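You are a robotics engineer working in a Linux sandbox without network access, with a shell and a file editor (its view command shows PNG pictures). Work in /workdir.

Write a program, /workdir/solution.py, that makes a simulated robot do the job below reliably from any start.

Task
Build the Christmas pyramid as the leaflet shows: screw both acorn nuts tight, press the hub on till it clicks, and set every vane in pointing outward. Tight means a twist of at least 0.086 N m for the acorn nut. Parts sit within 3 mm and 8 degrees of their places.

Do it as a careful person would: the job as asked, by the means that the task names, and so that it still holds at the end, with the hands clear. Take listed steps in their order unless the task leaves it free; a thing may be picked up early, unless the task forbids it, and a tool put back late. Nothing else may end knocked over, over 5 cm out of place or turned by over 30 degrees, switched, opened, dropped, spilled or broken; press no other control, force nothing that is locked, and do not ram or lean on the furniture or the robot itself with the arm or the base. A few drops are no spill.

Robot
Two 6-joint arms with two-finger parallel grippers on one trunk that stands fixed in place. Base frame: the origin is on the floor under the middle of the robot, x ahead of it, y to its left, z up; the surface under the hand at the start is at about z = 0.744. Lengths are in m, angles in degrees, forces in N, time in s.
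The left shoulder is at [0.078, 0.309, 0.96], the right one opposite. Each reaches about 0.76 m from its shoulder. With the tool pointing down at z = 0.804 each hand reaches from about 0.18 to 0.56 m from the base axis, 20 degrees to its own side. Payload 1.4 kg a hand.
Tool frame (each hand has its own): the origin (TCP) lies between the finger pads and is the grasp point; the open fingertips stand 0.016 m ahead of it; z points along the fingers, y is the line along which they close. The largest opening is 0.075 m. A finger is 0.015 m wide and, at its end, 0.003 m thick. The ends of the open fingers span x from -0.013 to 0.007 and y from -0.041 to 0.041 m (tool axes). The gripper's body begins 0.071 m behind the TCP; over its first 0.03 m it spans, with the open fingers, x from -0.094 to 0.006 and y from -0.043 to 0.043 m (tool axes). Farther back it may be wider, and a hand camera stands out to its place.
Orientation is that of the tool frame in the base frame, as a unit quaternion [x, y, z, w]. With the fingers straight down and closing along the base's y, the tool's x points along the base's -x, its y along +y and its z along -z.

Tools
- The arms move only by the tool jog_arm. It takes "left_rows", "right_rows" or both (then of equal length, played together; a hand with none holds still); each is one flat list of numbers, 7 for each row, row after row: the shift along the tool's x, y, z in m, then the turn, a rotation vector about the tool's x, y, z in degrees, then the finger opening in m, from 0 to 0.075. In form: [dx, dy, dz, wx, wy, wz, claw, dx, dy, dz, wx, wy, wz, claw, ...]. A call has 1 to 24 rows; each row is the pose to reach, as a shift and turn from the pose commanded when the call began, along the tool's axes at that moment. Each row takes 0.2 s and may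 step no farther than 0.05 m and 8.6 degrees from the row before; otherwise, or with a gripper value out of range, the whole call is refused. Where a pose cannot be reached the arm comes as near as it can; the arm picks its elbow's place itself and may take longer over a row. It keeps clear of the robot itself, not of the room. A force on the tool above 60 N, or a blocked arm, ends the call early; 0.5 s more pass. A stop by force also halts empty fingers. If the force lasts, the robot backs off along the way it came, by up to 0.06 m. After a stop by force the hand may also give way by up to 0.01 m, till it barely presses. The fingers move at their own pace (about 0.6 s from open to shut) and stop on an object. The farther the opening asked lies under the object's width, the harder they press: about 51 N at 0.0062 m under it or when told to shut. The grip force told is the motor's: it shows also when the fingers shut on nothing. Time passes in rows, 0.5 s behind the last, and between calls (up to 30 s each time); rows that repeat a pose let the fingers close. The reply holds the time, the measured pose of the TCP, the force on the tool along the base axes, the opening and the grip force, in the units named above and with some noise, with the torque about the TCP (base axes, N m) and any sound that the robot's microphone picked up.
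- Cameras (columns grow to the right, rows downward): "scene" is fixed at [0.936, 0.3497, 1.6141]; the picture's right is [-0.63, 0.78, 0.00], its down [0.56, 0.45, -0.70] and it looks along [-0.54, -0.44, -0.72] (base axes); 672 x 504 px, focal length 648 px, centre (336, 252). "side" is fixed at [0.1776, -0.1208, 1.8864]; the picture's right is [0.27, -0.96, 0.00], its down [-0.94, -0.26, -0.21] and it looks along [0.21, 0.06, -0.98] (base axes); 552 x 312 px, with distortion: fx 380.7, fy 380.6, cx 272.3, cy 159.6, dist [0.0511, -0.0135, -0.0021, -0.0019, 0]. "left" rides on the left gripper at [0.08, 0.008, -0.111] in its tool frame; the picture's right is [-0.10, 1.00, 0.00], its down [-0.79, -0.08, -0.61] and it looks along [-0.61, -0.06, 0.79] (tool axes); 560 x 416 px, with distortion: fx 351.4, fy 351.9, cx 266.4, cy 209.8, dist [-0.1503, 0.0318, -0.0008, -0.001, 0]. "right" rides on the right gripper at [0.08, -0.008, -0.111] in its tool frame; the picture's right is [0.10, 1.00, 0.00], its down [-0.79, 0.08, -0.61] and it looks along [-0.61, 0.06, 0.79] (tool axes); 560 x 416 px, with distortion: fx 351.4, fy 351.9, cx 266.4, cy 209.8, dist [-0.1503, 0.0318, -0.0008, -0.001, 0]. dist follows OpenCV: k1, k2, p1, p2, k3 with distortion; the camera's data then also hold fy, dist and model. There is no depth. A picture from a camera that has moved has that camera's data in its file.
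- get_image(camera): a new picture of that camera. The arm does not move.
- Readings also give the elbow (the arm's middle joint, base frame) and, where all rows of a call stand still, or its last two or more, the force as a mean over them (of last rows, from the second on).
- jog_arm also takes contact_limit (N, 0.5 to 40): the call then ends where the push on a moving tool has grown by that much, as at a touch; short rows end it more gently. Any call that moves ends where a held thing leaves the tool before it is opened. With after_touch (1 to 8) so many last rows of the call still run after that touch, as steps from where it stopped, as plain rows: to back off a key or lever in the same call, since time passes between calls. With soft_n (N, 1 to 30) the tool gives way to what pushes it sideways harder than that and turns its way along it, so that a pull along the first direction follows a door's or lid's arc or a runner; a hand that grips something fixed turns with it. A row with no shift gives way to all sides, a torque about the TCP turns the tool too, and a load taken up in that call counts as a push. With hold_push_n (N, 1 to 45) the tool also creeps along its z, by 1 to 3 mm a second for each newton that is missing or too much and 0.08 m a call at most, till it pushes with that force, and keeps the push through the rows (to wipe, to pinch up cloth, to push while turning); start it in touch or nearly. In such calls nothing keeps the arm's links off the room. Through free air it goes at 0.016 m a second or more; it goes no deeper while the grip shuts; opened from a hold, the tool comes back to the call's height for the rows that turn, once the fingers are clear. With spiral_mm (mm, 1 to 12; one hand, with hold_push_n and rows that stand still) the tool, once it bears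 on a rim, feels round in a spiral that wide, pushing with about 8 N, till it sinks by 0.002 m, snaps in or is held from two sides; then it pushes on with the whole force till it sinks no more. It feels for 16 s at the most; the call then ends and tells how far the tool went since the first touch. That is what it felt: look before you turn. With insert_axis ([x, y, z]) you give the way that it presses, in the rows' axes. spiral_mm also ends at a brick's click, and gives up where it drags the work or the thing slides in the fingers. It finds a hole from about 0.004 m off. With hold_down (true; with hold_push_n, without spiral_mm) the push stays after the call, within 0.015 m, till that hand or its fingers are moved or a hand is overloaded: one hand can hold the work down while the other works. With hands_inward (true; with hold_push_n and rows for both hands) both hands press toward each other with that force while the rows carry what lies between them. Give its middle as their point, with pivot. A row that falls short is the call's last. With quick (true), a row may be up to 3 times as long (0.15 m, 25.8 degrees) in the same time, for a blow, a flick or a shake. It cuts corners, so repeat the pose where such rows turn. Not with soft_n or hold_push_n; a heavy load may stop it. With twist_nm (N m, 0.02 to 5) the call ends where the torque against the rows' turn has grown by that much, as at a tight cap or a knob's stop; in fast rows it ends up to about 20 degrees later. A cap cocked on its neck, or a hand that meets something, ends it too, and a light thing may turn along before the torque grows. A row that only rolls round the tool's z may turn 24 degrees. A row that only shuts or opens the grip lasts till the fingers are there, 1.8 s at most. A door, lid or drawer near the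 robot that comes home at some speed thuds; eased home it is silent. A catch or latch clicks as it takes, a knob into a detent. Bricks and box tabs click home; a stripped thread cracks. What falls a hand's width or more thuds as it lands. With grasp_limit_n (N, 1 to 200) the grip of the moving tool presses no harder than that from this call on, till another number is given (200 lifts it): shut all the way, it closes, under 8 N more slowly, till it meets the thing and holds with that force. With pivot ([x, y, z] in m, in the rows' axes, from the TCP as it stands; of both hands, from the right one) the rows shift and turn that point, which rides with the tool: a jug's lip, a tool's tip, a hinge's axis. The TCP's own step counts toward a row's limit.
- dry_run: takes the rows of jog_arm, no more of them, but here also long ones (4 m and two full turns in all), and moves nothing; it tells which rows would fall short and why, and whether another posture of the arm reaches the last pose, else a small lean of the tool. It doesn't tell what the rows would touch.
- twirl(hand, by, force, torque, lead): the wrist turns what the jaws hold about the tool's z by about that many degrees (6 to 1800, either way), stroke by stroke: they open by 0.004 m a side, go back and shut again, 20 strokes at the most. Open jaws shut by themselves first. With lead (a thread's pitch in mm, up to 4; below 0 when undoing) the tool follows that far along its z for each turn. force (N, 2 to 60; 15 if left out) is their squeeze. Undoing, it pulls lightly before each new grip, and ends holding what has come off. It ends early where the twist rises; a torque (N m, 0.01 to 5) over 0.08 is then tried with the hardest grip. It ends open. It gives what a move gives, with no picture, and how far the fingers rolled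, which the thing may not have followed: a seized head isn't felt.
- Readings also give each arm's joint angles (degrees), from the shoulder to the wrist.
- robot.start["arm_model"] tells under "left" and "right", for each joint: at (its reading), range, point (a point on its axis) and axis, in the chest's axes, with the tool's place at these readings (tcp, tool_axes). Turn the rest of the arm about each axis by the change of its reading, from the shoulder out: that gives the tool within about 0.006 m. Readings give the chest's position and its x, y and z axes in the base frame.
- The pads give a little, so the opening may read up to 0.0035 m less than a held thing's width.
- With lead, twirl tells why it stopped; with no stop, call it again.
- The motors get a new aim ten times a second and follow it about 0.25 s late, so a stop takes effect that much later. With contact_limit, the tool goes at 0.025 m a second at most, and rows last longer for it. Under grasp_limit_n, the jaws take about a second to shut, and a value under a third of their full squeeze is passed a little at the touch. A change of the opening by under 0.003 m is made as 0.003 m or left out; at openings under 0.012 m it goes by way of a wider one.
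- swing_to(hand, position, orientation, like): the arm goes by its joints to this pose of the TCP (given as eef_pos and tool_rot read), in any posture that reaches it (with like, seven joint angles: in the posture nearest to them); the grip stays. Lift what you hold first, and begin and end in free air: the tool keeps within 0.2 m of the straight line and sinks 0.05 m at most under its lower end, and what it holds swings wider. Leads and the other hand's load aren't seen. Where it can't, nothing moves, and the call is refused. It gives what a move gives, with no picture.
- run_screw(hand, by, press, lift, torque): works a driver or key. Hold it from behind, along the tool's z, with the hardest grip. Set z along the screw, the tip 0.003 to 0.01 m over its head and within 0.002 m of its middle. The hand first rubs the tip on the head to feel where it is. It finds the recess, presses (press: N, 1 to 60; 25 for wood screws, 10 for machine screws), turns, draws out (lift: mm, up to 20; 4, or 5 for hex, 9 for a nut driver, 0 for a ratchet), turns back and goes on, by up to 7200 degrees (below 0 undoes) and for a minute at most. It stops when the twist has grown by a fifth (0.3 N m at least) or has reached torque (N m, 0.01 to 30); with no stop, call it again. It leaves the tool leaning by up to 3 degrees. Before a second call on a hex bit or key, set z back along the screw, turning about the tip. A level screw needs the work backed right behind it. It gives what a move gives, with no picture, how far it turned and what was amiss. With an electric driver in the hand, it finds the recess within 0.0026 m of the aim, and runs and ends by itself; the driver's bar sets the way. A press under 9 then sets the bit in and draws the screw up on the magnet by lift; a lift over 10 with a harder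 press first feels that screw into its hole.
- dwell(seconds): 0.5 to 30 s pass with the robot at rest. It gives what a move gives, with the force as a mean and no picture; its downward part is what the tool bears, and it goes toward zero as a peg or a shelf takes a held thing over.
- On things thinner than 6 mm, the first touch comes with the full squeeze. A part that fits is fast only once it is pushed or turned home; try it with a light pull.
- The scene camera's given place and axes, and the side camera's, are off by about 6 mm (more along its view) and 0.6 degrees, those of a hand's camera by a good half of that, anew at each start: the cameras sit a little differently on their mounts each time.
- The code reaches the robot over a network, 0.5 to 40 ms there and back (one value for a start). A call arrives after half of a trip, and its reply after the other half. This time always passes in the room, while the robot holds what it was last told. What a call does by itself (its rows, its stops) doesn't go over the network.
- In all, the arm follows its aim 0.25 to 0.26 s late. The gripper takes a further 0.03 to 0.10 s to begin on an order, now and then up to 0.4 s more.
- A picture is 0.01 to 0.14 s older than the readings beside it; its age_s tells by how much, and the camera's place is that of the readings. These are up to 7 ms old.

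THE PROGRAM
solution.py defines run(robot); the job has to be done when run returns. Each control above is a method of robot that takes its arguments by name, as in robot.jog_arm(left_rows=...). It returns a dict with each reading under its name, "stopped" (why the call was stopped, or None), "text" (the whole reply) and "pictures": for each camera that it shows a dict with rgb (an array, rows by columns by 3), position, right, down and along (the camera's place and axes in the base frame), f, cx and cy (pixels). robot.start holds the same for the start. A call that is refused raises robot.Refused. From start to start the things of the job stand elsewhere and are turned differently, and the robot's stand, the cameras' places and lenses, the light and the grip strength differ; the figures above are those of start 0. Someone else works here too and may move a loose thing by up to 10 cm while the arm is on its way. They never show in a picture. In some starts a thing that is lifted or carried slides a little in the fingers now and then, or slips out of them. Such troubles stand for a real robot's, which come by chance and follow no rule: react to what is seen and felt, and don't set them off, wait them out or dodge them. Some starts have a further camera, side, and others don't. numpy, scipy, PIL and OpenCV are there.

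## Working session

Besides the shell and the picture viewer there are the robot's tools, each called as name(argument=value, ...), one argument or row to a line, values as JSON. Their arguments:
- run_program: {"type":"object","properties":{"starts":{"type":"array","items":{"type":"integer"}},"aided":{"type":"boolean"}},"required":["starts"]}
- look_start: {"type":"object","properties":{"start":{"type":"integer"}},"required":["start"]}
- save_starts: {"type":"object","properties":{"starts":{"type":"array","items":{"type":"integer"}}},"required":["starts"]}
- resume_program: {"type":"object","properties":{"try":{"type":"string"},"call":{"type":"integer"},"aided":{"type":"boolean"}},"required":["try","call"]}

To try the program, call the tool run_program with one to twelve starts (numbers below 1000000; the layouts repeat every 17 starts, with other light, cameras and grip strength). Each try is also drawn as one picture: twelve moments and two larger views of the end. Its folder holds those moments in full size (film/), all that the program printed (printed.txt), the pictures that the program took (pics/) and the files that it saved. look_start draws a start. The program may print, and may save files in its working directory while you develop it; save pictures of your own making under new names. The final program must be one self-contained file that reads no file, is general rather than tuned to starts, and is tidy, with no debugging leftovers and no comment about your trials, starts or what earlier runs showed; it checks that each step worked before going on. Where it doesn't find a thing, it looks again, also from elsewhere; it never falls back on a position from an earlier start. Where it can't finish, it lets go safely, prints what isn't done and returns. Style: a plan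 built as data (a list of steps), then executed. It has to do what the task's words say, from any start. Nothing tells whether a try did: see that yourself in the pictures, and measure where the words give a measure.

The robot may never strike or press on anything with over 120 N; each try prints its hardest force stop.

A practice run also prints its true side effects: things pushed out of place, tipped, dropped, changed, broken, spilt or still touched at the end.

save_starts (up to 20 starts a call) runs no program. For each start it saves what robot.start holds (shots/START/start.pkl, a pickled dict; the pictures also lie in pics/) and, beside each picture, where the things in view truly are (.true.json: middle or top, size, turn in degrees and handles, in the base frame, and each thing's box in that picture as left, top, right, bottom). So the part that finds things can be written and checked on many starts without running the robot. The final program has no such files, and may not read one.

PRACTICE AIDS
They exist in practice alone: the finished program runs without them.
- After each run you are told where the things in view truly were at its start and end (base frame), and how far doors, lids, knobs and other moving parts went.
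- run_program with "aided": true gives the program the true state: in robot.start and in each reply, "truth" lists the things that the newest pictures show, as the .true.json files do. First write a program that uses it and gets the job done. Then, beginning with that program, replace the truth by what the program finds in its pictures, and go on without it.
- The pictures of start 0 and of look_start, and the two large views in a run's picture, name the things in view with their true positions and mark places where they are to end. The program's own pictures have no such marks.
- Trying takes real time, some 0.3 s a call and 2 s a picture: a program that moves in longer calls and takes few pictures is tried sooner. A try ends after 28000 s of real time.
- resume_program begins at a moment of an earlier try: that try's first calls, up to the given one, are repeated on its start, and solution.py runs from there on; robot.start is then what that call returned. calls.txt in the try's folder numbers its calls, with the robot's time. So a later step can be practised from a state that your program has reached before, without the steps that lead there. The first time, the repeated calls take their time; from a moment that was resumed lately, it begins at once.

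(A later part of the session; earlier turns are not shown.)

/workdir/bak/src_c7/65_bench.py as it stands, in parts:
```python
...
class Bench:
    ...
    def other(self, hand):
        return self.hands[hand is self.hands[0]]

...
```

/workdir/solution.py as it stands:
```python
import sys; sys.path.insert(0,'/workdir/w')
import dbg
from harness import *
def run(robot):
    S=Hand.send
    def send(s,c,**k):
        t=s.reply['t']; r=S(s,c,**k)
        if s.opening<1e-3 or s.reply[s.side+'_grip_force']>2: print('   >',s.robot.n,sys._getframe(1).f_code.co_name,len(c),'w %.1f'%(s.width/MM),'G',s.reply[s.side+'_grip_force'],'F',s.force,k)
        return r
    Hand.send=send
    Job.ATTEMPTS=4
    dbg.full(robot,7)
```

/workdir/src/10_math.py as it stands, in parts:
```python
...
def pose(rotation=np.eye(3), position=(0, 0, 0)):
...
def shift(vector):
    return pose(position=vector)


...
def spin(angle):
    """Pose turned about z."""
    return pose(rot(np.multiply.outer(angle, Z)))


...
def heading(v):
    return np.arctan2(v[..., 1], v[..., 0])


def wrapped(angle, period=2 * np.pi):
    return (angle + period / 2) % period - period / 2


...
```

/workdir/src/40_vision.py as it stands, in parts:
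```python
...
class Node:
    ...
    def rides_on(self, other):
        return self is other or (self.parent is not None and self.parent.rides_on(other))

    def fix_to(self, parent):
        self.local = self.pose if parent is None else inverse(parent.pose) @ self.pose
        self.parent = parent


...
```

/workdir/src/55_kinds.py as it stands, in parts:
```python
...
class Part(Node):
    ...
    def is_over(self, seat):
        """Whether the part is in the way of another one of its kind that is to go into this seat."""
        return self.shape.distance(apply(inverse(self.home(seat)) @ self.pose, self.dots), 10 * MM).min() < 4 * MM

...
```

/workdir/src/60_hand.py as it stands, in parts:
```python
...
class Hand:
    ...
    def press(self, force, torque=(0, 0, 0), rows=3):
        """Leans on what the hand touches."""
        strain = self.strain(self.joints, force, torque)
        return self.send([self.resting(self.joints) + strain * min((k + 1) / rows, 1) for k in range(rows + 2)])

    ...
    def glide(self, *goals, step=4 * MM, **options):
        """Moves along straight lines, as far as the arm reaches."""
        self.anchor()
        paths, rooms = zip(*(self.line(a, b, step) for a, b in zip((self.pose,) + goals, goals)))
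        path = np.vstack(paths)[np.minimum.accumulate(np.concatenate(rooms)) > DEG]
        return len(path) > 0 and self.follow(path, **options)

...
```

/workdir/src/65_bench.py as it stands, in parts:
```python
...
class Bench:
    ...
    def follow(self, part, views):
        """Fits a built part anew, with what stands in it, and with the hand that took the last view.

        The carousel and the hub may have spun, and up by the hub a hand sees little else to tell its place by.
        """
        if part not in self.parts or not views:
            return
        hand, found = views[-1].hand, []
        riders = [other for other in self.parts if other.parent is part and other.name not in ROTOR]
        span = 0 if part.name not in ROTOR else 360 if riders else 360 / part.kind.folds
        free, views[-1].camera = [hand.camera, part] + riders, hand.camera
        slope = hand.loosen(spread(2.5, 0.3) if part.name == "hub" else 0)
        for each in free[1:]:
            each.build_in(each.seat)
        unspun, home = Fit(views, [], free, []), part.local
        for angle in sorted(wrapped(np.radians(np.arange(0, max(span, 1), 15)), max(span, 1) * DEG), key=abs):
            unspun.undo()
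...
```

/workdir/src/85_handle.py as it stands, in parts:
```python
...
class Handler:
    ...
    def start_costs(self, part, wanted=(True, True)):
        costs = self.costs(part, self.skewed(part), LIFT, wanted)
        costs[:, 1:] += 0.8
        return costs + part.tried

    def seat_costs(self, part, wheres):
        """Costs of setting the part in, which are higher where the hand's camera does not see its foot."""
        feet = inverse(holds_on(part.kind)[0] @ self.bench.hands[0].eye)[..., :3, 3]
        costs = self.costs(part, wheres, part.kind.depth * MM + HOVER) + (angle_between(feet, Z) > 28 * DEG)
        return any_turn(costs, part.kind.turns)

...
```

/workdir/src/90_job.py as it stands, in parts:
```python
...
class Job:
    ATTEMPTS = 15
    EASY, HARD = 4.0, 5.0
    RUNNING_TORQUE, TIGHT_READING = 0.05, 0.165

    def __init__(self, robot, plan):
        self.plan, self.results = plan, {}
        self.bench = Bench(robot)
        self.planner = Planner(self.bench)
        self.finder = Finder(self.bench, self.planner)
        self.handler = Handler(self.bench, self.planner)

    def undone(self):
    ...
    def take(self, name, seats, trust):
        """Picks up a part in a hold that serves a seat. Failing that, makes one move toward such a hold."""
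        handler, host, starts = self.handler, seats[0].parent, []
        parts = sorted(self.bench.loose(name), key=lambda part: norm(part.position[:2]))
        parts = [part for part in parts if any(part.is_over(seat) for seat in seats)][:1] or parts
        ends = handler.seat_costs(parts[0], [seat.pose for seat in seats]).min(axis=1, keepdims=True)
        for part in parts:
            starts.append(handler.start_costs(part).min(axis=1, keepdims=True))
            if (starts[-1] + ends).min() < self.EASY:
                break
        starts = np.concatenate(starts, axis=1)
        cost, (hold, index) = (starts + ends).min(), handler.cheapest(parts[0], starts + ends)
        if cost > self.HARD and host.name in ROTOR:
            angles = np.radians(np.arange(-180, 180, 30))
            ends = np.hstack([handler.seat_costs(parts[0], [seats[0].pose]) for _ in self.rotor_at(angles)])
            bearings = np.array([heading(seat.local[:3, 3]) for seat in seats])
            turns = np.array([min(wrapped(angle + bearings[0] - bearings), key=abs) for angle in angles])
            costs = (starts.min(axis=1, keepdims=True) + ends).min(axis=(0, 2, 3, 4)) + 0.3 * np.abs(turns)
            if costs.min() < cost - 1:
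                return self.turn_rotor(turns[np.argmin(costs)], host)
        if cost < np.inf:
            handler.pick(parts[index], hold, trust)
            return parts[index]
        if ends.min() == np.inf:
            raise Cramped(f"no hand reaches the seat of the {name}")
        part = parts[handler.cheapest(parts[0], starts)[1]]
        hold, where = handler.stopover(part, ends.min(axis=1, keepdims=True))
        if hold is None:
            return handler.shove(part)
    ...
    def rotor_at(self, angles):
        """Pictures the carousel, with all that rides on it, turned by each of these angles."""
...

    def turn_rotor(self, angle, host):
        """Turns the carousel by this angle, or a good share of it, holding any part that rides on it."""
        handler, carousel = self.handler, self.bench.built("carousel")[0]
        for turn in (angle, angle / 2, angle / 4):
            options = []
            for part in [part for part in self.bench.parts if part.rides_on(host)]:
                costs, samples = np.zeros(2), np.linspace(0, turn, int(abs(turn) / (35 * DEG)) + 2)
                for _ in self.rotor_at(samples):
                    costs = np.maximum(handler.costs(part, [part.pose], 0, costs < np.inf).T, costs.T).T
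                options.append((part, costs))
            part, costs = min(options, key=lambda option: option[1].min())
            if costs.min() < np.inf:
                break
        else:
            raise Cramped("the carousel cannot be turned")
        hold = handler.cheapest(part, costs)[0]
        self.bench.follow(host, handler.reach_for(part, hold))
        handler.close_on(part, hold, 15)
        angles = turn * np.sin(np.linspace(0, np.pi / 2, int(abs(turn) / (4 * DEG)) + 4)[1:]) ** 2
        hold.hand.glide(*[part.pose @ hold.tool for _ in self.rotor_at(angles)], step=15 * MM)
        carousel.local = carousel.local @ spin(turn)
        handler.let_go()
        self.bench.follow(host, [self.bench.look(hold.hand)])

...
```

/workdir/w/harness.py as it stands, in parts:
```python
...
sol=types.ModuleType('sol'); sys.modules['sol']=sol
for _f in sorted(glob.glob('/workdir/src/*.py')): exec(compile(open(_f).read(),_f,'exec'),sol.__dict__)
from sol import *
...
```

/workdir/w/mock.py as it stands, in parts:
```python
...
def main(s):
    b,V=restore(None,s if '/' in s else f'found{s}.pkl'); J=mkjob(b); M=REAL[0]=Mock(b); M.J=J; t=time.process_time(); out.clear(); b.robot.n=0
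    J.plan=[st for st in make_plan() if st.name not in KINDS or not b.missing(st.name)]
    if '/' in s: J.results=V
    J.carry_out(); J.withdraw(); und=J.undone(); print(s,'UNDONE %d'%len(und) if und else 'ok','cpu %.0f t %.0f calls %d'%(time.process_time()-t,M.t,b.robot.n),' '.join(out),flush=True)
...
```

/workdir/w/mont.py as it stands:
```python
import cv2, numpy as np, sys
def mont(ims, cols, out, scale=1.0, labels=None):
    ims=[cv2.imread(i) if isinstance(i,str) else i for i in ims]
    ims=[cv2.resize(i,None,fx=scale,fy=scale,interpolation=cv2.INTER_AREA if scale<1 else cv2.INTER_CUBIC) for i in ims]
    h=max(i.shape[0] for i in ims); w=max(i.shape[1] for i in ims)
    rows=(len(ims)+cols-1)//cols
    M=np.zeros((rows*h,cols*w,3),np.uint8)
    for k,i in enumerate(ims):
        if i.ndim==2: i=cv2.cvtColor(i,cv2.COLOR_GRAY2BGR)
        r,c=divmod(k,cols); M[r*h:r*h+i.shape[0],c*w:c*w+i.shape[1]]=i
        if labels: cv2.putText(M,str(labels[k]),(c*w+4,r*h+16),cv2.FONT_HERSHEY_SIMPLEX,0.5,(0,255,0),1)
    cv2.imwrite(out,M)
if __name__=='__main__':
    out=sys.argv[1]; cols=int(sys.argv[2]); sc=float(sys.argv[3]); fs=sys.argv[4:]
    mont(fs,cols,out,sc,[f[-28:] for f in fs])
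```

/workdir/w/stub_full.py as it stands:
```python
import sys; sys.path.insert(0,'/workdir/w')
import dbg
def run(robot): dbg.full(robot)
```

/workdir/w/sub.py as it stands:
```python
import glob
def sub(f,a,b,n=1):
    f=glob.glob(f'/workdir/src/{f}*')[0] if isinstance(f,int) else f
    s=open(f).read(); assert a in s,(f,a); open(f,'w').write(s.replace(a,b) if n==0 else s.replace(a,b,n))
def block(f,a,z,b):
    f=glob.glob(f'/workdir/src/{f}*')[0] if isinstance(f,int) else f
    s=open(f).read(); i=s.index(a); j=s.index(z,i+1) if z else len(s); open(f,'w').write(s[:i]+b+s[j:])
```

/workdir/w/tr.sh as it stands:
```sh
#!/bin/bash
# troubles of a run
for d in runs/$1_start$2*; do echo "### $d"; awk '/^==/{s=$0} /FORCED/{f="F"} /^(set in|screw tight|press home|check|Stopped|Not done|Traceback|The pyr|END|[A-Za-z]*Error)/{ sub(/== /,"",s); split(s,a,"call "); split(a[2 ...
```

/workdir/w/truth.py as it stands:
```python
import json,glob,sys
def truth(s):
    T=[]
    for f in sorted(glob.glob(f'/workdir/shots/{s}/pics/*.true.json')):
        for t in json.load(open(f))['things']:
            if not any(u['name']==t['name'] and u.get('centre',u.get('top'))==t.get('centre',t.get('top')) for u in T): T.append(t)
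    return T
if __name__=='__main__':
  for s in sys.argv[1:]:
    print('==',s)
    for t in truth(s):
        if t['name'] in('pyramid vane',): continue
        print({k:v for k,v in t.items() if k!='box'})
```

```bash
cd /workdir/w && cat > e128.py <<'E'
from sub import *
sub(90,'''        parts = [part for part in parts if any(part.is_over(seat) for seat in seats)][:1] or parts
''','''        parts = [part for part in parts if any(part.is_over(seat) for seat in seats)][:1] or parts
        if host.name in ROTOR and any(parts[0].is_over(seat) for seat in seats):
            parts[0].fix_to(host)
''')
sub(90,'''            angles = np.radians(np.arange(-180, 180, 30))
            ends = np.hstack([handler.seat_costs(parts[0], [seats[0].pose]) for _ in self.rotor_at(angles)])
            bearings = np.array([heading(seat.local[:3, 3]) for seat in seats])
            turns = np.array([min(wrapped(angle + bearings[0] - bearings), key=abs) for angle in angles])
            costs = (starts.min(axis=1, keepdims=True) + ends).min(axis=(0, 2, 3, 4)) + 0.3 * np.abs(turns)
            if costs.min() < cost - 1:
                return self.turn_rotor(turns[np.argmin(costs)], host)
''','''            turn, easier = self.handiest_turn(parts[0], seats, starts)
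            if easier < (starts.min() if parts[0].parent is host else cost) - 1:
                return self.turn_rotor(turn, host)
''')
sub(90,'''    def turn_rotor(self, angle, host):
''','''    def handiest_turn(self, part, seats, starts):
        """The turn of the carousel that best offers a seat, or a part that has lodged on it, and the cost then."""
        turns = angles = np.radians(np.arange(-180, 180, 30))
        if part.parent is seats[0].parent:
            costs = [self.handler.start_costs(part).min() for _ in self.rotor_at(angles)]
        else:
            ends = np.hstack([self.handler.seat_costs(part, [seats[0].pose]) for _ in self.rotor_at(angles)])
            costs = (starts.min(axis=1, keepdims=True) + ends).min(axis=(0, 2, 3, 4))
            bearings = np.array([heading(seat.local[:3, 3]) for seat in seats])
            turns = np.array([min(wrapped(angle + bearings[0] - bearings), key=abs) for angle in angles])
        return min(zip(turns, costs + 0.3 * np.abs(turns)), key=lambda option: option[1])

    def turn_rotor(self, angle, host):
''')
sub(90,'''if part.rides_on(host)]:''','''if part.seat and part.rides_on(host)]:''')
sub(90,'''                options.append((part, costs))
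''','''                options.append((part, costs + 1.5 * (part is not host)))
''')
sub(90,'''        hold.hand.glide(*[part.pose @ hold.tool for _ in self.rotor_at(angles)], step=15 * MM)
        carousel.local = carousel.local @ spin(turn)
''','''        # Keeping the height of the grip, and a light push, so as not to draw the part out of its seat.
        level = shift((hold.hand.pose - part.pose @ hold.tool)[2, 3] * Z)
        hold.hand.glide(*[level @ part.pose @ hold.tool for _ in self.rotor_at(angles)], step=15 * MM, push=1.5)
        hold.hand.press(-3 * Z)
        carousel.local = carousel.local @ spin(turn)
''')
sub(65,'''if other.parent is part and other.name not in ROTOR]''','''if other.parent is part and other.seat and other.name not in ROTOR]''')
E
python e128.py; export OMP_NUM_THREADS=1 OPENBLAS_NUM_THREADS=1; awk 'length>120' ../src/*.py; timeout 500 python mock.py 2 2>&1 | grep -v snap | tail -5; cd ..; cp w/stub_full.py solution.py
```

```text
  few views vane
set in vane: the vane cannot be taken where it lies
  few views vane
set in vane: the vane cannot be taken where it lies
2 UNDONE 3 cpu 110 t 1440 calls 738 car:L-14/0.8 [77 47] spr:L100/0.5 STOP-spr:L100/7.9 spr:L84/0.7 STOP-spr:L68/5.3 spr:L-14/1.4 [58 32] ang:L-7/1.6 [90 41] tea:R46/3.1 [109 40] tea:L-42/2.6 [72 31] tea:L0/1.1 [84 31] tea:L0/1.1 [58 31] pil:L21/0.9 [70 36] pil:L14/0.8 [55 35] bea:L21/1.2 [106 35] nut:L14/1.0 [87 31] span195-nut:L7/4.7 nut:L28/1.1 [72 31] span135-nut:L42/6.5 hub:L21/1.2 [104 41] van:R35/3.2 [85 34] van:L-21/4.4 [57 34] van:R42/5.2 TURN-hub:R28/0.6 van:R35/3.3 [92 34] TURN-hub:L28/0.6 van:R35/3.3 [92 34] van:R0/0.7 van:R0/0.7 van:R0/0.8 van:R0/0.8
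```

```bash
cd /workdir/w && cat mock.py; export OMP_NUM_THREADS=1 OPENBLAS_NUM_THREADS=1; timeout 500 python mock.py 2 2>&1 | grep -v snap | cut -c1-150 | uniq -c | head -20
```

```text
from harness import *
class Mock:
    Refused=RuntimeError
    def __init__(s,b): s.b=b; s.q={h.side:h.joints for h in b.hands}; s.c={h.side:h.command for h in b.hands}; s.w={h.side:h.width for h in b.hands}; s.t=0; s.turn=0
    def rep(s,stopped=None):
        r=dict(t=s.t,stopped=stopped,text='heard: snap' if s.pressing and s.b.built('hub') else '')
        for h in s.b.hands:
            T=h.arm.forward(s.q[h.side]); j=np.zeros(7); j[h.arm.moving]=s.q[h.side]/DEG
            r.update({h.side+k:v for k,v in {'_eef_pos':T[:3,3],'_tool_rot':Rotation.from_matrix(T[:3,:3]).as_quat(),'_joint angles':j,'_gripper_width':s.w[h.side],'_ft_force':[0,0,0],'_wrist_torque':[0,0,.2],'_grip_force':5}.items()})
        return r
    def jog_arm(s,**k):
        for h in s.b.hands:
            if h.side+'_rows' in k:
                R=np.array(k[h.side+'_rows']).reshape(-1,7); s.t+=.5+.2*len(R); Ts=s.c[h.side]@pose(rot(R[:,3:6]*DEG),R[:,:3]); q,room=h.arm.solve(Ts)
                if room.min()<0: print('   MOCK unreachable',q[room.argmin()]/DEG)
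                s.c[h.side]=Ts[-1]; e=q[-1]-s.q[h.side]
                if not s.pressing: 
                    for qq in q: e=qq-s.q[h.side]; s.q[h.side]=qq-np.clip(e,-h.friction(qq),h.friction(qq))
                s.w[h.side]=R[-1,6] or s.J.handler.hold.grip.width*MM-MM
                if 'twist_nm' in k:
                    s.turn+=len(R)*7.8
                    if s.turn>2300: s.turn=0; return s.rep('torque')
        return s.rep()
    pressing=False
    def swing_to(s,hand,position,orientation,like): s.c[hand]=pose(Rotation.from_quat(orientation).as_matrix(),position); return s.rep()
    def get_image(s,camera): return s.rep()
    def dwell(s,seconds): s.t+=seconds; return s.rep()
P0=Hand.press
def pr(h,*a,**k): REAL[0].pressing=True; r=P0(h,*a,**k); REAL[0].pressing=False; return r
Hand.press=pr
Bench.look=lambda s,h:s.robot.get_image(camera=h.side) and types.SimpleNamespace(camera=Node(np.eye(4)))
Bench.still_there=lambda *a:True
Hand.resting=lambda s,q:q+s.drag[:,0]
W0=Handler.watch
def wa(s,t):
    W0(s,t); p=s.hold.hand.held.position; out.append('[%.0f %.0f]'%(angle_between(*[p-h.camera.position for h in s.bench.hands])/DEG,norm(p-s.watchers[0].camera.position)*100) if len(s.watchers)>1 else '[NONE]')
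Handler.watch=wa
Bench.measure=lambda *a,**k:types.SimpleNamespace(quality=.8,count=100,evidence=45)
Bench.follow=lambda *a:1
def insp(s,p):
    t=apply(p.pose,np.array(p.kind.patch.point)*MM); v=[v for sw in(-40,40) for v in s.view_of(t,.21+1.2*p.shape.radius,50,sw)]; p.sure=True
    if getattr(p,'moved',0) and p.tilt<45*DEG: p.local=s.bench.landed(p.shape,pose(tilt_onto(p.axis,Z)@p.local[:3,:3],p.position))
    p.moved=1
    if not p.kind.folds: p.local=p.local@spin(heading(p.local[2,:3]))
    if len(v)<2: print('  few views',p.name)
    return v
Finder.inspect=insp
S0=Part.sits_in
def si(p,seat,*a):
    r=S0(p,seat); d=difference(p.pose,p.home(seat))
    return norm(d[:3])<.006
Part.sits_in=si
C0=Handler.cheapest; out=[]
def ch(s,p,c):
    if sys._getframe(1).f_code.co_name=='pick' or c.min()==np.inf: return C0(s,p,c)
    i=np.unravel_index(np.argmin(c),c.shape); out.append('%s%s:%s%d/%.1f'%({'stopover':'STOP-','turn_rotor':'TURN-','turning_hold':'span%d-'%(15*i[1])}.get(sys._getframe(1).f_code.co_name,''),p.name[:3],'LR'[i[0]],LEANS[i[4]],c.min())); return C0(s,p,c)
Handler.cheapest=ch
def main(s):
    b,V=restore(None,s if '/' in s else f'found{s}.pkl'); J=mkjob(b); M=REAL[0]=Mock(b); M.J=J; t=time.process_time(); out.clear(); b.robot.n=0
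    J.plan=[st for st in make_plan() if st.name not in KINDS or not b.missing(st.name)]
    if '/' in s: J.results=V
    J.carry_out(); J.withdraw(); und=J.undone(); print(s,'UNDONE %d'%len(und) if und else 'ok','cpu %.0f t %.0f calls %d'%(time.process_time()-t,M.t,b.robot.n),' '.join(out),flush=True)
if __name__=='__main__':
    for s in sys.argv[1:]: main(s)
      5 set in vane: the vane cannot be taken where it lies
      1   few views vane
      1 set in vane: the vane cannot be taken where it lies
      1   few views vane
      1 set in vane: the vane cannot be taken where it lies
      1   few views vane
      1 set in vane: the vane cannot be taken where it lies
      1   few views vane
      1 set in vane: the vane cannot be taken where it lies
      1   few views vane
      1 set in vane: the vane cannot be taken where it lies
      1   few views vane
      1 set in vane: the vane cannot be taken where it lies
      1   few views vane
      1 set in vane: the vane cannot be taken where it lies
      1   few views vane
      1 set in vane: the vane cannot be taken where it lies
      1   few views vane
      1 set in vane: the vane cannot be taken where it lies
      1   few views vane
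```

```bash
cd /workdir/w && export OMP_NUM_THREADS=1 OPENBLAS_NUM_THREADS=1; cat > m2.py <<'E'
from mock import *
H=Job.handiest_turn
def ht(s,p,seats,starts):
    r=H(s,p,seats,starts); print('turn',p.name,len(seats),np.round(r[0]/DEG),r[1],'starts',starts.min(axis=(2,3,4)),p.parent and p.parent.name); return r
Job.handiest_turn=ht
Job.ATTEMPTS=1
main('2')
E
timeout 500 python m2.py 2>&1 | grep -v snap | cut -c1-200 | tail -20
```

```text
turn spruce 2 0.0 inf starts [[0.54]
 [ inf]] None
turn spruce 2 0.0 inf starts [[0.68]
 [ inf]] None
turn vane 4 -30.0 3.4433582489055654 starts [[ inf  inf  inf  inf]
 [0.73 0.75 0.83 0.8 ]] 
turn vane 3 -60.0 3.624565475256091 starts [[ inf  inf  inf]
 [0.73 0.75 0.8 ]] 
turn vane 2 60.0 inf starts [[ inf  inf]
 [0.73 0.75]] 
set in vane: the vane cannot be taken where it lies
2 UNDONE 3 cpu 52 t 1407 calls 722 car:L-14/0.8 [77 47] spr:L100/0.5 STOP-spr:L100/7.9 spr:L84/0.7 STOP-spr:L68/5.3 spr:L-14/1.4 [58 32] ang:L-7/1.6 [90 41] tea:R46/3.1 [109 40] tea:L-42/2.6 [72 31] t
```

```bash
cd /workdir/w && export OMP_NUM_THREADS=1 OPENBLAS_NUM_THREADS=1; sed -i "s#glob.glob('/workdir/src/\*.py')#glob.glob(os.environ.get('SRC','/workdir/src')+'/*.py')#" harness.py; (SRC=/workdir/bak/src_v1 timeout 500 python mock.py 2 2>&1 | grep -v snap | tail -1 | sed 's/.*hub:L21/.../' ) & cat > m2.py <<'E'
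from mock import *
H=Job.handiest_turn
def ht(s,p,seats,starts):
    r=H(s,p,seats,starts)
    if p.name=='vane':
        print('turn',p.name,len(seats),np.round(r[0]/DEG),r[1],'hub',seats[0].parent.position,'bearings',[round(heading(x.pose[:3,0])/DEG) for x in seats])
        A=np.radians(np.arange(-180,180,10))
        for x in seats[:2]:
            e=np.array([s.handler.seat_costs(p,[x.pose]).min(axis=(1,2,3,4)) for _ in s.rotor_at(A-heading(x.pose[:3,0]))])
            for k in (0,1): print(' ','LR'[k],' '.join('%d:%.1f'%(round(a/DEG),c) for a,c in zip(A,e[:,k]) if c<99))
    return r
Job.handiest_turn=ht
Job.ATTEMPTS=1
main('2')
E
timeout 500 python m2.py 2>&1 | grep -v snap | cut -c1-400 | tail -20; wait
```

```text
.../1.2 [104 41] van:R35/3.2 [85 34] van:L-21/4.4 [57 34] van:R42/5.2 TURN-hub:R28/0.6 van:R35/3.3 [92 34] TURN-hub:L28/0.6 van:R35/3.3 [92 34] van:R0/0.7 STOP-van:R0/6.3 [64 32] TURN-van:L28/1.0 van:R35/3.3 [92 34] van:R0/0.8 STOP-van:R0/6.4 [64 32] TURN-van:L28/1.2 TURN-van:L28/1.0 van:R35/3.3 [92 34]
turn vane 4 -30.0 3.4433582489055654 hub [0.46 0.05 0.92] bearings [84, 144, -156, -36]
  L -180:0.9 -170:0.9 -160:1.0 -150:1.3 -110:3.3 -100:1.4 -90:1.2 -80:1.1 -70:1.0 -60:1.0 -50:1.0 -40:1.0 -30:1.0 -20:1.0 -10:1.0 0:1.0 10:1.1 20:1.1 30:1.3 40:2.1 80:1.5 90:1.1 100:0.9 110:0.9 120:0.9 130:0.9 140:0.9 150:0.9 160:0.9 170:0.9
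  R -180:1.0 -170:1.0 -160:0.9 -150:0.9 -140:0.9 -130:0.9 -120:1.0 -110:1.0 -100:1.1 -90:1.2 -80:2.0 -10:2.1 0:2.0 10:2.0 20:1.2 30:1.1 40:1.1 50:1.1 60:1.2 70:2.0 80:2.0 90:2.2 160:1.8 170:1.2
  L -180:0.9 -170:0.9 -160:1.0 -150:1.3 -110:2.3 -100:1.3 -90:1.1 -80:1.1 -70:1.0 -60:1.0 -50:1.0 -40:1.0 -30:1.0 -20:1.0 -10:1.0 0:1.0 10:1.1 20:1.1 30:1.2 40:1.6 80:1.5 90:1.1 100:0.9 110:0.9 120:0.9 130:0.9 140:0.9 150:0.8 160:0.9 170:0.9
  R -180:1.0 -170:1.0 -160:0.9 -150:0.9 -140:0.9 -130:0.9 -120:1.0 -110:1.0 -100:1.1 -90:1.2 -80:2.0 -30:3.7 -20:1.5 -10:1.3 0:1.2 10:1.2 20:1.1 30:1.1 40:1.1 50:1.1 60:1.1 70:1.2 80:1.2 90:1.3 100:1.5 110:3.9 160:1.8 170:1.2
turn vane 3 -60.0 3.624565475256091 hub [0.46 0.05 0.92] bearings [114, 174, -66]
  L -180:0.9 -170:0.9 -160:1.0 -150:1.3 -110:2.5 -100:1.4 -90:1.2 -80:1.1 -70:1.0 -60:1.0 -50:1.0 -40:1.0 -30:1.0 -20:1.0 -10:1.0 0:1.0 10:1.1 20:1.1 30:1.3 40:1.8 80:1.5 90:1.1 100:0.9 110:0.9 120:0.9 130:0.9 140:0.9 150:0.9 160:0.9 170:0.9
  R -180:1.0 -170:1.0 -160:0.9 -150:0.9 -140:0.9 -130:0.9 -120:1.0 -110:1.0 -100:1.1 -90:1.2 -80:2.1 -20:1.9 -10:1.4 0:1.3 10:1.3 20:1.2 30:1.1 40:1.1 50:1.1 60:1.2 70:1.3 80:1.3 90:1.5 100:2.0 160:1.8 170:1.2
  L -180:0.9 -170:0.9 -160:1.0 -150:1.3 -110:3.3 -100:1.4 -90:1.2 -80:1.1 -70:1.0 -60:1.0 -50:1.0 -40:1.0 -30:1.0 -20:1.0 -10:1.0 0:1.0 10:1.1 20:1.1 30:1.3 40:2.1 80:1.5 90:1.1 100:0.9 110:0.9 120:0.9 130:0.9 140:0.9 150:0.9 160:0.9 170:0.9
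  R -180:1.0 -170:1.0 -160:0.9 -150:0.9 -140:0.9 -130:0.9 -120:1.0 -110:1.0 -100:1.1 -90:1.2 -80:2.1 -10:2.1 0:2.0 10:2.0 20:1.2 30:1.1 40:1.1 50:1.1 60:1.2 70:2.0 80:2.0 90:2.2 160:1.8 170:1.2
turn vane 2 60.0 inf hub [0.46 0.05 0.92] bearings [114, -126]
  L -180:0.9 -170:0.9 -160:1.0 -150:1.3 -110:3.3 -100:1.4 -90:1.2 -80:1.1 -70:1.0 -60:1.0 -50:1.0 -40:1.0 -30:1.0 -20:1.0 -10:1.0 0:1.0 10:1.1 20:1.1 30:1.3 40:2.1 80:1.5 90:1.1 100:0.9 110:0.9 120:0.9 130:0.9 140:0.9 150:0.9 160:0.9 170:0.9
  R -180:1.0 -170:1.0 -160:0.9 -150:0.9 -140:0.9 -130:0.9 -120:1.0 -110:1.0 -100:1.1 -90:1.2 -80:2.1 -10:2.1 0:2.0 10:2.0 20:1.2 30:1.1 40:1.1 50:1.1 60:1.2 70:2.0 80:2.0 90:2.2 160:1.8 170:1.2
  L -180:0.9 -170:0.9 -160:1.0 -150:1.3 -110:3.3 -100:1.4 -90:1.2 -80:1.1 -70:1.0 -60:1.0 -50:1.0 -40:1.0 -30:1.0 -20:1.0 -10:1.0 0:1.0 10:1.1 20:1.1 30:1.3 40:2.1 80:1.5 90:1.1 100:0.9 110:0.9 120:0.9 130:0.9 140:0.9 150:0.9 160:0.9 170:0.9
  R -180:1.0 -170:1.0 -160:0.9 -150:0.9 -140:0.9 -130:0.9 -120:1.0 -110:1.0 -100:1.1 -90:1.2 -80:2.1 -10:2.1 0:2.0 10:2.0 20:1.2 30:1.1 40:1.1 50:1.1 60:1.2 70:2.0 80:2.0 90:2.2 160:1.8 170:1.2
set in vane: the vane cannot be taken where it lies
2 UNDONE 3 cpu 80 t 1407 calls 722 car:L-14/0.8 [77 47] spr:L100/0.5 STOP-spr:L100/7.9 spr:L84/0.7 STOP-spr:L68/5.3 spr:L-14/1.4 [58 32] ang:L-7/1.6 [90 41] tea:R46/3.1 [109 40] tea:L-42/2.6 [72 31] tea:L0/1.1 [84 31] tea:L0/1.1 [58 31] pil:L21/0.9 [70 36] pil:L14/0.8 [55 35] bea:L21/1.2 [106 35] nut:L14/1.0 [87 31] span195-nut:L7/4.7 nut:L28/1.1 [72 31] span135-nut:L42/6.5 hub:L21/1.2 [104 41] va
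```

```bash
cd /workdir/w && cat > e129.py <<'E'
from sub import *
sub(90,'''            turn, easier = self.handiest_turn(parts[0], seats, starts)
''','''            ends = np.hstack([handler.seat_costs(parts[0], [seats[0].pose]) for _ in self.rotor_at(self.ANGLES)])
            turn, easier = self.handiest_turn(parts[0], seats, starts.min(axis=1, keepdims=True) + ends)
''')
block(90,'    def handiest_turn(','    def turn_rotor(','''    def handiest_turn(self, part, seats, costs):
        """The turn of the carousel that best offers a seat, or a part that has lodged on it, and the cost then.

        The hold costs given are those for the first seat at each of the angles.
        """
        if part.parent is seats[0].parent:
            turns, costs = self.ANGLES, [self.handler.start_costs(part).min() for _ in self.rotor_at(self.ANGLES)]
        else:
            bearings = np.array([heading(seat.local[:3, 3]) for seat in seats])
            turns = np.array([min(wrapped(angle + bearings[0] - bearings), key=abs) for angle in self.ANGLES])
            costs = costs.min(axis=(0, 2, 3, 4))
        return min(zip(turns, costs + 0.3 * np.abs(turns)), key=lambda option: option[1])

''')
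sub(90,'''    EASY, HARD = 4.0, 5.0
''','''    EASY, HARD = 4.0, 5.0
    ANGLES = np.radians(np.arange(-180, 180, 30))
''')
E
python e129.py; export OMP_NUM_THREADS=1 OPENBLAS_NUM_THREADS=1; awk 'length>120' ../src/*.py; sed -n '/def handiest_turn/,/Screwing/p' ../src/90_job.py | head -22;  (timeout 500 python mock.py 2 2>&1 | grep -v snap | tail -1 | sed -E 's/calls.*hub:[LR][0-9-]+\/[0-9.]+ \[/... [/' )& timeout 500 python mock.py 9 2>&1 | grep -v snap | tail -1 | sed -E 's/calls.* hub:/... /'; wait
```

```text
    def handiest_turn(self, part, seats, costs):
        """The turn of the carousel that best offers a seat, or a part that has lodged on it, and the cost then.

        The hold costs given are those for the first seat at each of the angles.
        """
        if part.parent is seats[0].parent:
            turns, costs = self.ANGLES, [self.handler.start_costs(part).min() for _ in self.rotor_at(self.ANGLES)]
        else:
            bearings = np.array([heading(seat.local[:3, 3]) for seat in seats])
            turns = np.array([min(wrapped(angle + bearings[0] - bearings), key=abs) for angle in self.ANGLES])
            costs = costs.min(axis=(0, 2, 3, 4))
        return min(zip(turns, costs + 0.3 * np.abs(turns)), key=lambda option: option[1])

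    def turn_rotor(self, angle, host):
        """Turns the carousel by this angle, or a good share of it, holding any part that rides on it."""
        handler, carousel = self.handler, self.bench.built("carousel")[0]
        for turn in (angle, angle / 2, angle / 4):
            options = []
            for part in [part for part in self.bench.parts if part.seat and part.rides_on(host)]:
                costs, samples = np.zeros(2), np.linspace(0, turn, int(abs(turn) / (35 * DEG)) + 2)
                for _ in self.rotor_at(samples):
                    costs = np.maximum(handler.costs(part, [part.pose], 0, costs < np.inf).T, costs.T).T
9 ok cpu 38 t 1509 ... R21/1.2 [65 40] van:R28/3.5 [85 33] van:R28/3.4 [39 41] van:R42/4.6 [101 34] TURN-hub:R46/1.5 van:R28/3.2 [39 41] TURN-van:R28/2.5 van:R28/3.0 [39 41] TURN-van:R28/2.5 van:R28/3.0 [39 41]
2 ok cpu 68 t 1633 ... [104 41] van:R35/3.2 [85 34] van:L-21/4.4 [57 34] van:R42/5.2 TURN-hub:R28/0.6 van:R35/3.3 [92 34] TURN-hub:L28/0.6 van:R35/3.3 [92 34] van:R0/0.7 STOP-van:R0/6.3 [64 32] TURN-hub:L46/1.3 van:R35/3.3 [92 34] van:R0/0.8 STOP-van:R0/6.4 [64 32] TURN-van:L28/2.7 TURN-van:L28/2.5 van:R35/3.3 [92 34]
```

```bash
cd /workdir && cp w/stub_full.py solution.py && cat solution.py && rm -rf bak/src_c13 && cp -r src bak/src_c13 && df -h /workdir | tail -1
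```

```text
import sys; sys.path.insert(0,'/workdir/w')
import dbg
def run(robot): dbg.full(robot)
/dev/vda        252G   21G   62G  25% /
```

run_program(
  starts=[113,115,112,116,128,111],
)

```text
start 113: the program ran to its end; ended at 2050 s after 967 calls; force stops 0; side effects: none; picture: runs/049_start113/film.png
truly, at the start (base frame, m): carousel with spindle middle [0.474, 0.152, 0.84], turned -11.0 degrees; turned angel middle [0.359, 0.311, 0.785], turned -35.0 degrees; turned spruce middle [0.453, 0.38, 0.786], turned -97.0 degrees; turned pillar middle [0.504, 0.277, 0.834], turned -94.0 degrees; turned pillar middle [0.508, 0.336, 0.834], turned -94.0 degrees; cross beam middle [0.232, -0.003, 0.774], turned -94.0 degrees; pyramid vane middle [0.428, -0.199, 0.787], turned -4.0 degrees; pyramid vane middle [0.422, -0.279, 0.787], turned -4.0 degrees; pyramid vane middle [0.416, -0.359, 0.787], turned -4.0 degrees; pyramid vane middle [0.279, -0.188, 0.787], turned -4.0 degrees; pyramid vane middle [0.273, -0.267, 0.787], turned -4.0 degrees; pyramid vane middle [0.267, -0.347, 0.787], turned -4.0 degrees; wax tea light middle [0.243, 0.126, 0.769], turned 136.0 degrees; wax tea light middle [0.273, 0.214, 0.769], turned -94.0 degrees; wax tea light middle [0.269, 0.308, 0.769], turned -141.0 degrees; wax tea light middle [0.341, 0.397, 0.766], turned -48.0 degrees
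truly, at the end (base frame, m): carousel with spindle middle [0.392, -0.015, 0.861], turned 125.0 degrees; turned angel middle [0.417, 0.002, 0.809], turned 5.0 degrees; turned spruce middle [0.366, -0.033, 0.81], turned 25.0 degrees; turned pillar middle [0.385, -0.089, 0.838], turned 172.0 degrees; turned pillar middle [0.397, 0.058, 0.838], turned -97.0 degrees; cross beam middle [0.391, -0.015, 0.896], turned -94.0 degrees; pyramid vane middle [0.327, -0.004, 0.947], turned 171.0 degrees; pyramid vane middle [0.369, 0.046, 0.947], turned 111.0 degrees; pyramid vane middle [0.349, -0.065, 0.947], turned -129.0 degrees; pyramid vane middle [0.433, 0.035, 0.947], turned 50.0 degrees; pyramid vane middle [0.456, -0.026, 0.947], turned -10.0 degrees; pyramid vane middle [0.415, -0.076, 0.947], turned -69.0 degrees; wax tea light middle [0.453, -0.071, 0.781], turned 137.0 degrees; wax tea light middle [0.462, 0.03, 0.781], turned -1.0 degrees; wax tea light middle [0.321, -0.061, 0.781], turned 61.0 degrees; wax tea light middle [0.33, 0.041, 0.781], turned -89.0 degrees

start 115: the program ran to its end; ended at 1887 s after 858 calls; force stops 0; side effects: none; picture: runs/049_start115/film.png
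truly, at the start (base frame, m): carousel with spindle middle [0.539, 0.122, 0.832], turned 91.0 degrees; turned angel middle [0.377, 0.259, 0.778], turned 55.0 degrees; turned spruce middle [0.43, 0.252, 0.778], turned 178.0 degrees; turned pillar middle [0.56, 0.195, 0.827], turned -93.0 degrees; turned pillar middle [0.563, 0.255, 0.827], turned -93.0 degrees; cross beam middle [0.295, -0.091, 0.767], turned -93.0 degrees; pyramid vane middle [0.496, -0.282, 0.78], turned -3.0 degrees; pyramid vane middle [0.491, -0.362, 0.78], turned -3.0 degrees; pyramid vane middle [0.487, -0.442, 0.78], turned -3.0 degrees; pyramid vane middle [0.346, -0.274, 0.78], turned -3.0 degrees; pyramid vane middle [0.342, -0.354, 0.78], turned -3.0 degrees; pyramid vane middle [0.337, -0.434, 0.78], turned -3.0 degrees; wax tea light middle [0.327, 0.057, 0.762], turned -93.0 degrees; wax tea light middle [0.315, 0.254, 0.762], turned -76.0 degrees; wax tea light middle [0.531, 0.316, 0.75], turned 89.0 degrees; wax tea light middle [0.356, 0.322, 0.756], turned 46.0 degrees
truly, at the end (base frame, m): carousel with spindle middle [0.454, -0.099, 0.853], turned -88.0 degrees; turned angel middle [0.423, -0.1, 0.802], turned 114.0 degrees; turned spruce middle [0.485, -0.098, 0.802], turned 143.0 degrees; turned pillar middle [0.458, -0.026, 0.831], turned -3.0 degrees; turned pillar middle [0.45, -0.173, 0.831], turned -97.0 degrees; cross beam middle [0.454, -0.1, 0.889], turned -93.0 degrees; pyramid vane middle [0.457, -0.034, 0.94], turned 87.0 degrees; pyramid vane middle [0.512, -0.069, 0.94], turned 27.0 degrees; pyramid vane middle [0.399, -0.064, 0.94], turned 147.0 degrees; pyramid vane middle [0.509, -0.135, 0.94], turned -33.0 degrees; pyramid vane middle [0.395, -0.129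, 0.94], turned -153.0 degrees; pyramid vane middle [0.45, -0.165, 0.94], turned -93.0 degrees; wax tea light middle [0.516, -0.154, 0.774], turned -135.0 degrees; wax tea light middle [0.523, -0.053, 0.774], turned -41.0 degrees; wax tea light middle [0.392, -0.045, 0.774], turned 54.0 degrees; wax tea light middle [0.386, -0.146, 0.774], turned 178.0 degrees

start 112: the program ran to its end; ended at 2257 s after 1034 calls; force stops 0; side effects: none; picture: runs/049_start112/film.png
truly, at the start (base frame, m): carousel with spindle middle [0.552, 0.218, 0.827], turned -60.0 degrees; turned angel middle [0.361, 0.332, 0.773], turned 67.0 degrees; turned spruce middle [0.513, 0.321, 0.773], turned -73.0 degrees; turned pillar middle [0.573, 0.318, 0.822], turned -90.0 degrees; turned pillar middle [0.573, 0.378, 0.822], turned -90.0 degrees; cross beam middle [0.321, 0.02, 0.762], turned -90.0 degrees; pyramid vane middle [0.53, -0.162, 0.775], turned 0.0 degrees; pyramid vane middle [0.529, -0.242, 0.775], turned 0.0 degrees; pyramid vane middle [0.529, -0.322, 0.775], turned 0.0 degrees; pyramid vane middle [0.38, -0.16, 0.775], turned 0.0 degrees; pyramid vane middle [0.379, -0.24, 0.775], turned 0.0 degrees; pyramid vane middle [0.379, -0.32, 0.775], turned 0.0 degrees; wax tea light middle [0.317, 0.155, 0.757], turned 86.0 degrees; wax tea light middle [0.306, 0.281, 0.757], turned -28.0 degrees; wax tea light middle [0.402, 0.411, 0.757], turned 94.0 degrees; wax tea light middle [0.348, 0.38, 0.757], turned -90.0 degrees
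truly, at the end (base frame, m): carousel with spindle middle [0.48, 0.019, 0.848], turned 164.0 degrees; turned angel middle [0.472, -0.011, 0.797], turned 103.0 degrees; turned spruce middle [0.489, 0.049, 0.797], turned -42.0 degrees; turned pillar middle [0.479, -0.055, 0.826], turned 176.0 degrees; turned pillar middle [0.481, 0.093, 0.826], turned -94.0 degrees; cross beam middle [0.479, 0.019, 0.884], turned -91.0 degrees; pyramid vane middle [0.478, -0.046, 0.935], turned -92.0 degrees; pyramid vane middle [0.536, -0.015, 0.935], turned -32.0 degrees; pyramid vane middle [0.422, -0.012, 0.935], turned -152.0 degrees; pyramid vane middle [0.482, 0.085, 0.935], turned 88.0 degrees; pyramid vane middle [0.424, 0.053, 0.935], turned 148.0 degrees; pyramid vane middle [0.538, 0.05, 0.935], turned 28.0 degrees; wax tea light middle [0.544, -0.033, 0.769], turned 66.0 degrees; wax tea light middle [0.546, 0.07, 0.769], turned 54.0 degrees; wax tea light middle [0.415, 0.071, 0.769], turned 90.0 degrees; wax tea light middle [0.414, -0.032, 0.769], turned -123.0 degrees

start 116: the program ran to its end; ended at 2112 s after 921 calls; force stops 0; side effects: none; picture: runs/049_start116/film.png
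truly, at the start (base frame, m): carousel with spindle middle [0.457, 0.132, 0.831], turned -65.0 degrees; turned angel middle [0.43, 0.233, 0.777], turned 52.0 degrees; turned spruce middle [0.377, 0.389, 0.75], turned -18.0 degrees; turned pillar middle [0.485, 0.23, 0.825], turned -95.0 degrees; turned pillar middle [0.49, 0.29, 0.825], turned -95.0 degrees; cross beam middle [0.212, -0.048, 0.765], turned -95.0 degrees; pyramid vane middle [0.407, -0.245, 0.778], turned -5.0 degrees; pyramid vane middle [0.4, -0.325, 0.778], turned -5.0 degrees; pyramid vane middle [0.393, -0.404, 0.778], turned -5.0 degrees; pyramid vane middle [0.257, -0.232, 0.778], turned -5.0 degrees; pyramid vane middle [0.251, -0.312, 0.778], turned -5.0 degrees; pyramid vane middle [0.244, -0.392, 0.778], turned -5.0 degrees; wax tea light middle [0.215, 0.086, 0.76], turned -45.0 degrees; wax tea light middle [0.284, 0.192, 0.76], turned -65.0 degrees; wax tea light middle [0.289, 0.289, 0.76], turned 89.0 degrees; wax tea light middle [0.289, 0.358, 0.756], turned 59.0 degrees
truly, at the end (base frame, m): carousel with spindle middle [0.37, -0.06, 0.852], turned -45.0 degrees; turned angel middle [0.349, -0.083, 0.801], turned 76.0 degrees; turned spruce middle [0.392, -0.039, 0.801], turned -94.0 degrees; turned pillar middle [0.364, -0.134, 0.829], turned -98.0 degrees; turned pillar middle [0.377, 0.013, 0.829], turned -98.0 degrees; cross beam middle [0.371, -0.061, 0.887], turned -95.0 degrees; pyramid vane middle [0.416, -0.013, 0.938], turned 46.0 degrees; pyramid vane middle [0.352, 0.002, 0.938], turned 106.0 degrees; pyramid vane middle [0.307, -0.045, 0.938], turned 166.0 degrees; pyramid vane middle [0.434, -0.076, 0.938], turned -14.0 degrees; pyramid vane middle [0.389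, -0.123, 0.938], turned -74.0 degrees; pyramid vane middle [0.325, -0.107, 0.938], turned -134.0 degrees; wax tea light middle [0.431, -0.118, 0.772], turned -49.0 degrees; wax tea light middle [0.439, -0.015, 0.772], turned -69.0 degrees; wax tea light middle [0.301, -0.105, 0.772], turned 42.0 degrees; wax tea light middle [0.31, -0.003, 0.772], turned 23.0 degrees

start 128: the program ran to its end; ended at 2761 s after 1259 calls; force stops 0; side effects: none; picture: runs/049_start128/film.png
truly, at the start (base frame, m): carousel with spindle middle [0.633, 0.006, 0.838], turned -64.0 degrees; turned angel middle [0.501, 0.255, 0.757], turned -174.0 degrees; turned spruce middle [0.569, 0.206, 0.784], turned 94.0 degrees; turned pillar middle [0.66, 0.104, 0.833], turned -94.0 degrees; turned pillar middle [0.664, 0.164, 0.833], turned -94.0 degrees; cross beam middle [0.39, -0.178, 0.773], turned -94.0 degrees; pyramid vane middle [0.587, -0.372, 0.785], turned -4.0 degrees; pyramid vane middle [0.581, -0.452, 0.785], turned -4.0 degrees; pyramid vane middle [0.575, -0.532, 0.785], turned -4.0 degrees; pyramid vane middle [0.437, -0.361, 0.785], turned -4.0 degrees; pyramid vane middle [0.432, -0.441, 0.785], turned -4.0 degrees; pyramid vane middle [0.426, -0.521, 0.785], turned -4.0 degrees; wax tea light middle [0.425, -0.03, 0.768], turned -94.0 degrees; wax tea light middle [0.43, 0.04, 0.768], turned -94.0 degrees; wax tea light middle [0.435, 0.11, 0.768], turned -94.0 degrees; wax tea light middle [0.433, 0.204, 0.768], turned 79.0 degrees
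truly, at the end (base frame, m): carousel with spindle middle [0.577, -0.181, 0.859], turned -54.0 degrees; turned angel middle [0.552, -0.199, 0.808], turned 50.0 degrees; turned spruce middle [0.601, -0.162, 0.808], turned 90.0 degrees; turned pillar middle [0.553, -0.251, 0.837], turned -112.0 degrees; turned pillar middle [0.601, -0.111, 0.837], turned -111.0 degrees; cross beam middle [0.577, -0.181, 0.895], turned 71.0 degrees; pyramid vane middle [0.587, -0.372, 0.785], turned -4.0 degrees; pyramid vane middle [0.581, -0.452, 0.785], turned -4.0 degrees; pyramid vane middle [0.575, -0.532, 0.785], turned -4.0 degrees; pyramid vane middle [0.437, -0.361, 0.785], turned -4.0 degrees; pyramid vane middle [0.432, -0.441, 0.785], turned -4.0 degrees; pyramid vane middle [0.426, -0.521, 0.785], turned -4.0 degrees; wax tea light middle [0.622, -0.25, 0.78], turned 129.0 degrees; wax tea light middle [0.655, -0.153, 0.78], turned -153.0 degrees; wax tea light middle [0.499, -0.209, 0.78], turned -136.0 degrees; wax tea light middle [0.531, -0.112, 0.78], turned 69.0 degrees

start 111: the program ran to its end; ended at 2149 s after 1097 calls; force stops 0; side effects: none; picture: runs/049_start111/film.png
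truly, at the start (base frame, m): carousel with spindle middle [0.633, 0.006, 0.838], turned -64.0 degrees; turned angel middle [0.499, 0.26, 0.757], turned -175.0 degrees; turned spruce middle [0.569, 0.206, 0.784], turned 94.0 degrees; turned pillar middle [0.66, 0.104, 0.833], turned -94.0 degrees; turned pillar middle [0.664, 0.164, 0.833], turned -94.0 degrees; cross beam middle [0.39, -0.178, 0.773], turned -94.0 degrees; pyramid vane middle [0.587, -0.372, 0.785], turned -4.0 degrees; pyramid vane middle [0.581, -0.452, 0.785], turned -4.0 degrees; pyramid vane middle [0.575, -0.532, 0.785], turned -4.0 degrees; pyramid vane middle [0.437, -0.361, 0.785], turned -4.0 degrees; pyramid vane middle [0.432, -0.441, 0.785], turned -4.0 degrees; pyramid vane middle [0.426, -0.521, 0.785], turned -4.0 degrees; wax tea light middle [0.425, -0.03, 0.768], turned -94.0 degrees; wax tea light middle [0.43, 0.04, 0.768], turned -94.0 degrees; wax tea light middle [0.435, 0.11, 0.768], turned -94.0 degrees; wax tea light middle [0.433, 0.204, 0.768], turned 79.0 degrees
truly, at the end (base frame, m): carousel with spindle middle [0.55, -0.187, 0.859], turned 164.0 degrees; turned angel middle [0.558, -0.158, 0.808], turned 51.0 degrees; turned spruce middle [0.541, -0.217, 0.808], turned -71.0 degrees; turned pillar middle [0.553, -0.262, 0.837], turned -90.0 degrees; turned pillar middle [0.547, -0.114, 0.837], turned -91.0 degrees; cross beam middle [0.549, -0.188, 0.895], turned 92.0 degrees; pyramid vane middle [0.567, -0.251, 0.945], turned -75.0 degrees; pyramid vane middle [0.596, -0.141, 0.945], turned 45.0 degrees; pyramid vane middle [0.613, -0.204, 0.945], turned -15.0 degrees; pyramid vane middle [0.503, -0.234, 0.945], turned -135.0 degrees; pyramid vane middle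 [0.532, -0.124, 0.945], turned 105.0 degrees; pyramid vane middle [0.486, -0.171, 0.945], turned 165.0 degrees; wax tea light middle [0.617, -0.237, 0.78], turned -146.0 degrees; wax tea light middle [0.613, -0.134, 0.78], turned -132.0 degrees; wax tea light middle [0.486, -0.241, 0.78], turned -132.0 degrees; wax tea light middle [0.482, -0.14, 0.78], turned 90.0 degrees
```

```bash
cd /workdir; bash w/tr.sh 049 2>&1 | cut -c1-150 | head -70
```

```text
### runs/049_start111
  nut cannot be set down as it is held @498
  out of reach for the right hand @910
  The pyramid is built. @1088
  END wall 3619 cpu 143 @1088
### runs/049_start112
  nut is not between the fingers @356 @384 @395 @556
  The pyramid is built. @1026
  END wall 3530 cpu 202 @1026
### runs/049_start113
  angel does not go in @102
  The pyramid is built. @959
  END wall 3307 cpu 160 @959
### runs/049_start115
  pillar slipped @250
  The pyramid is built. @849
  END wall 2914 cpu 143 @849
### runs/049_start116
  nut cannot be taken where it lies @457 @457
  nut is not between the fingers @465 @510 @522 @534
  The pyramid is built. @910
  END wall 3113 cpu 219 @910
### runs/049_start128
  tea light cannot be set down as it is held @155
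  screw tight nut: the nut is not between the fingers @589
  no nut is to be seen @696 @776 @813 @850 @887 @924 @962 @999 @1036 @1073 @1110 @1147 @1184 @1221
  Not done: set in nut, screw tight nut, set in hub, press home hub, set in vane, set in vane, set in vane, set  @1221
  END wall 3605 cpu 217 @1221
```

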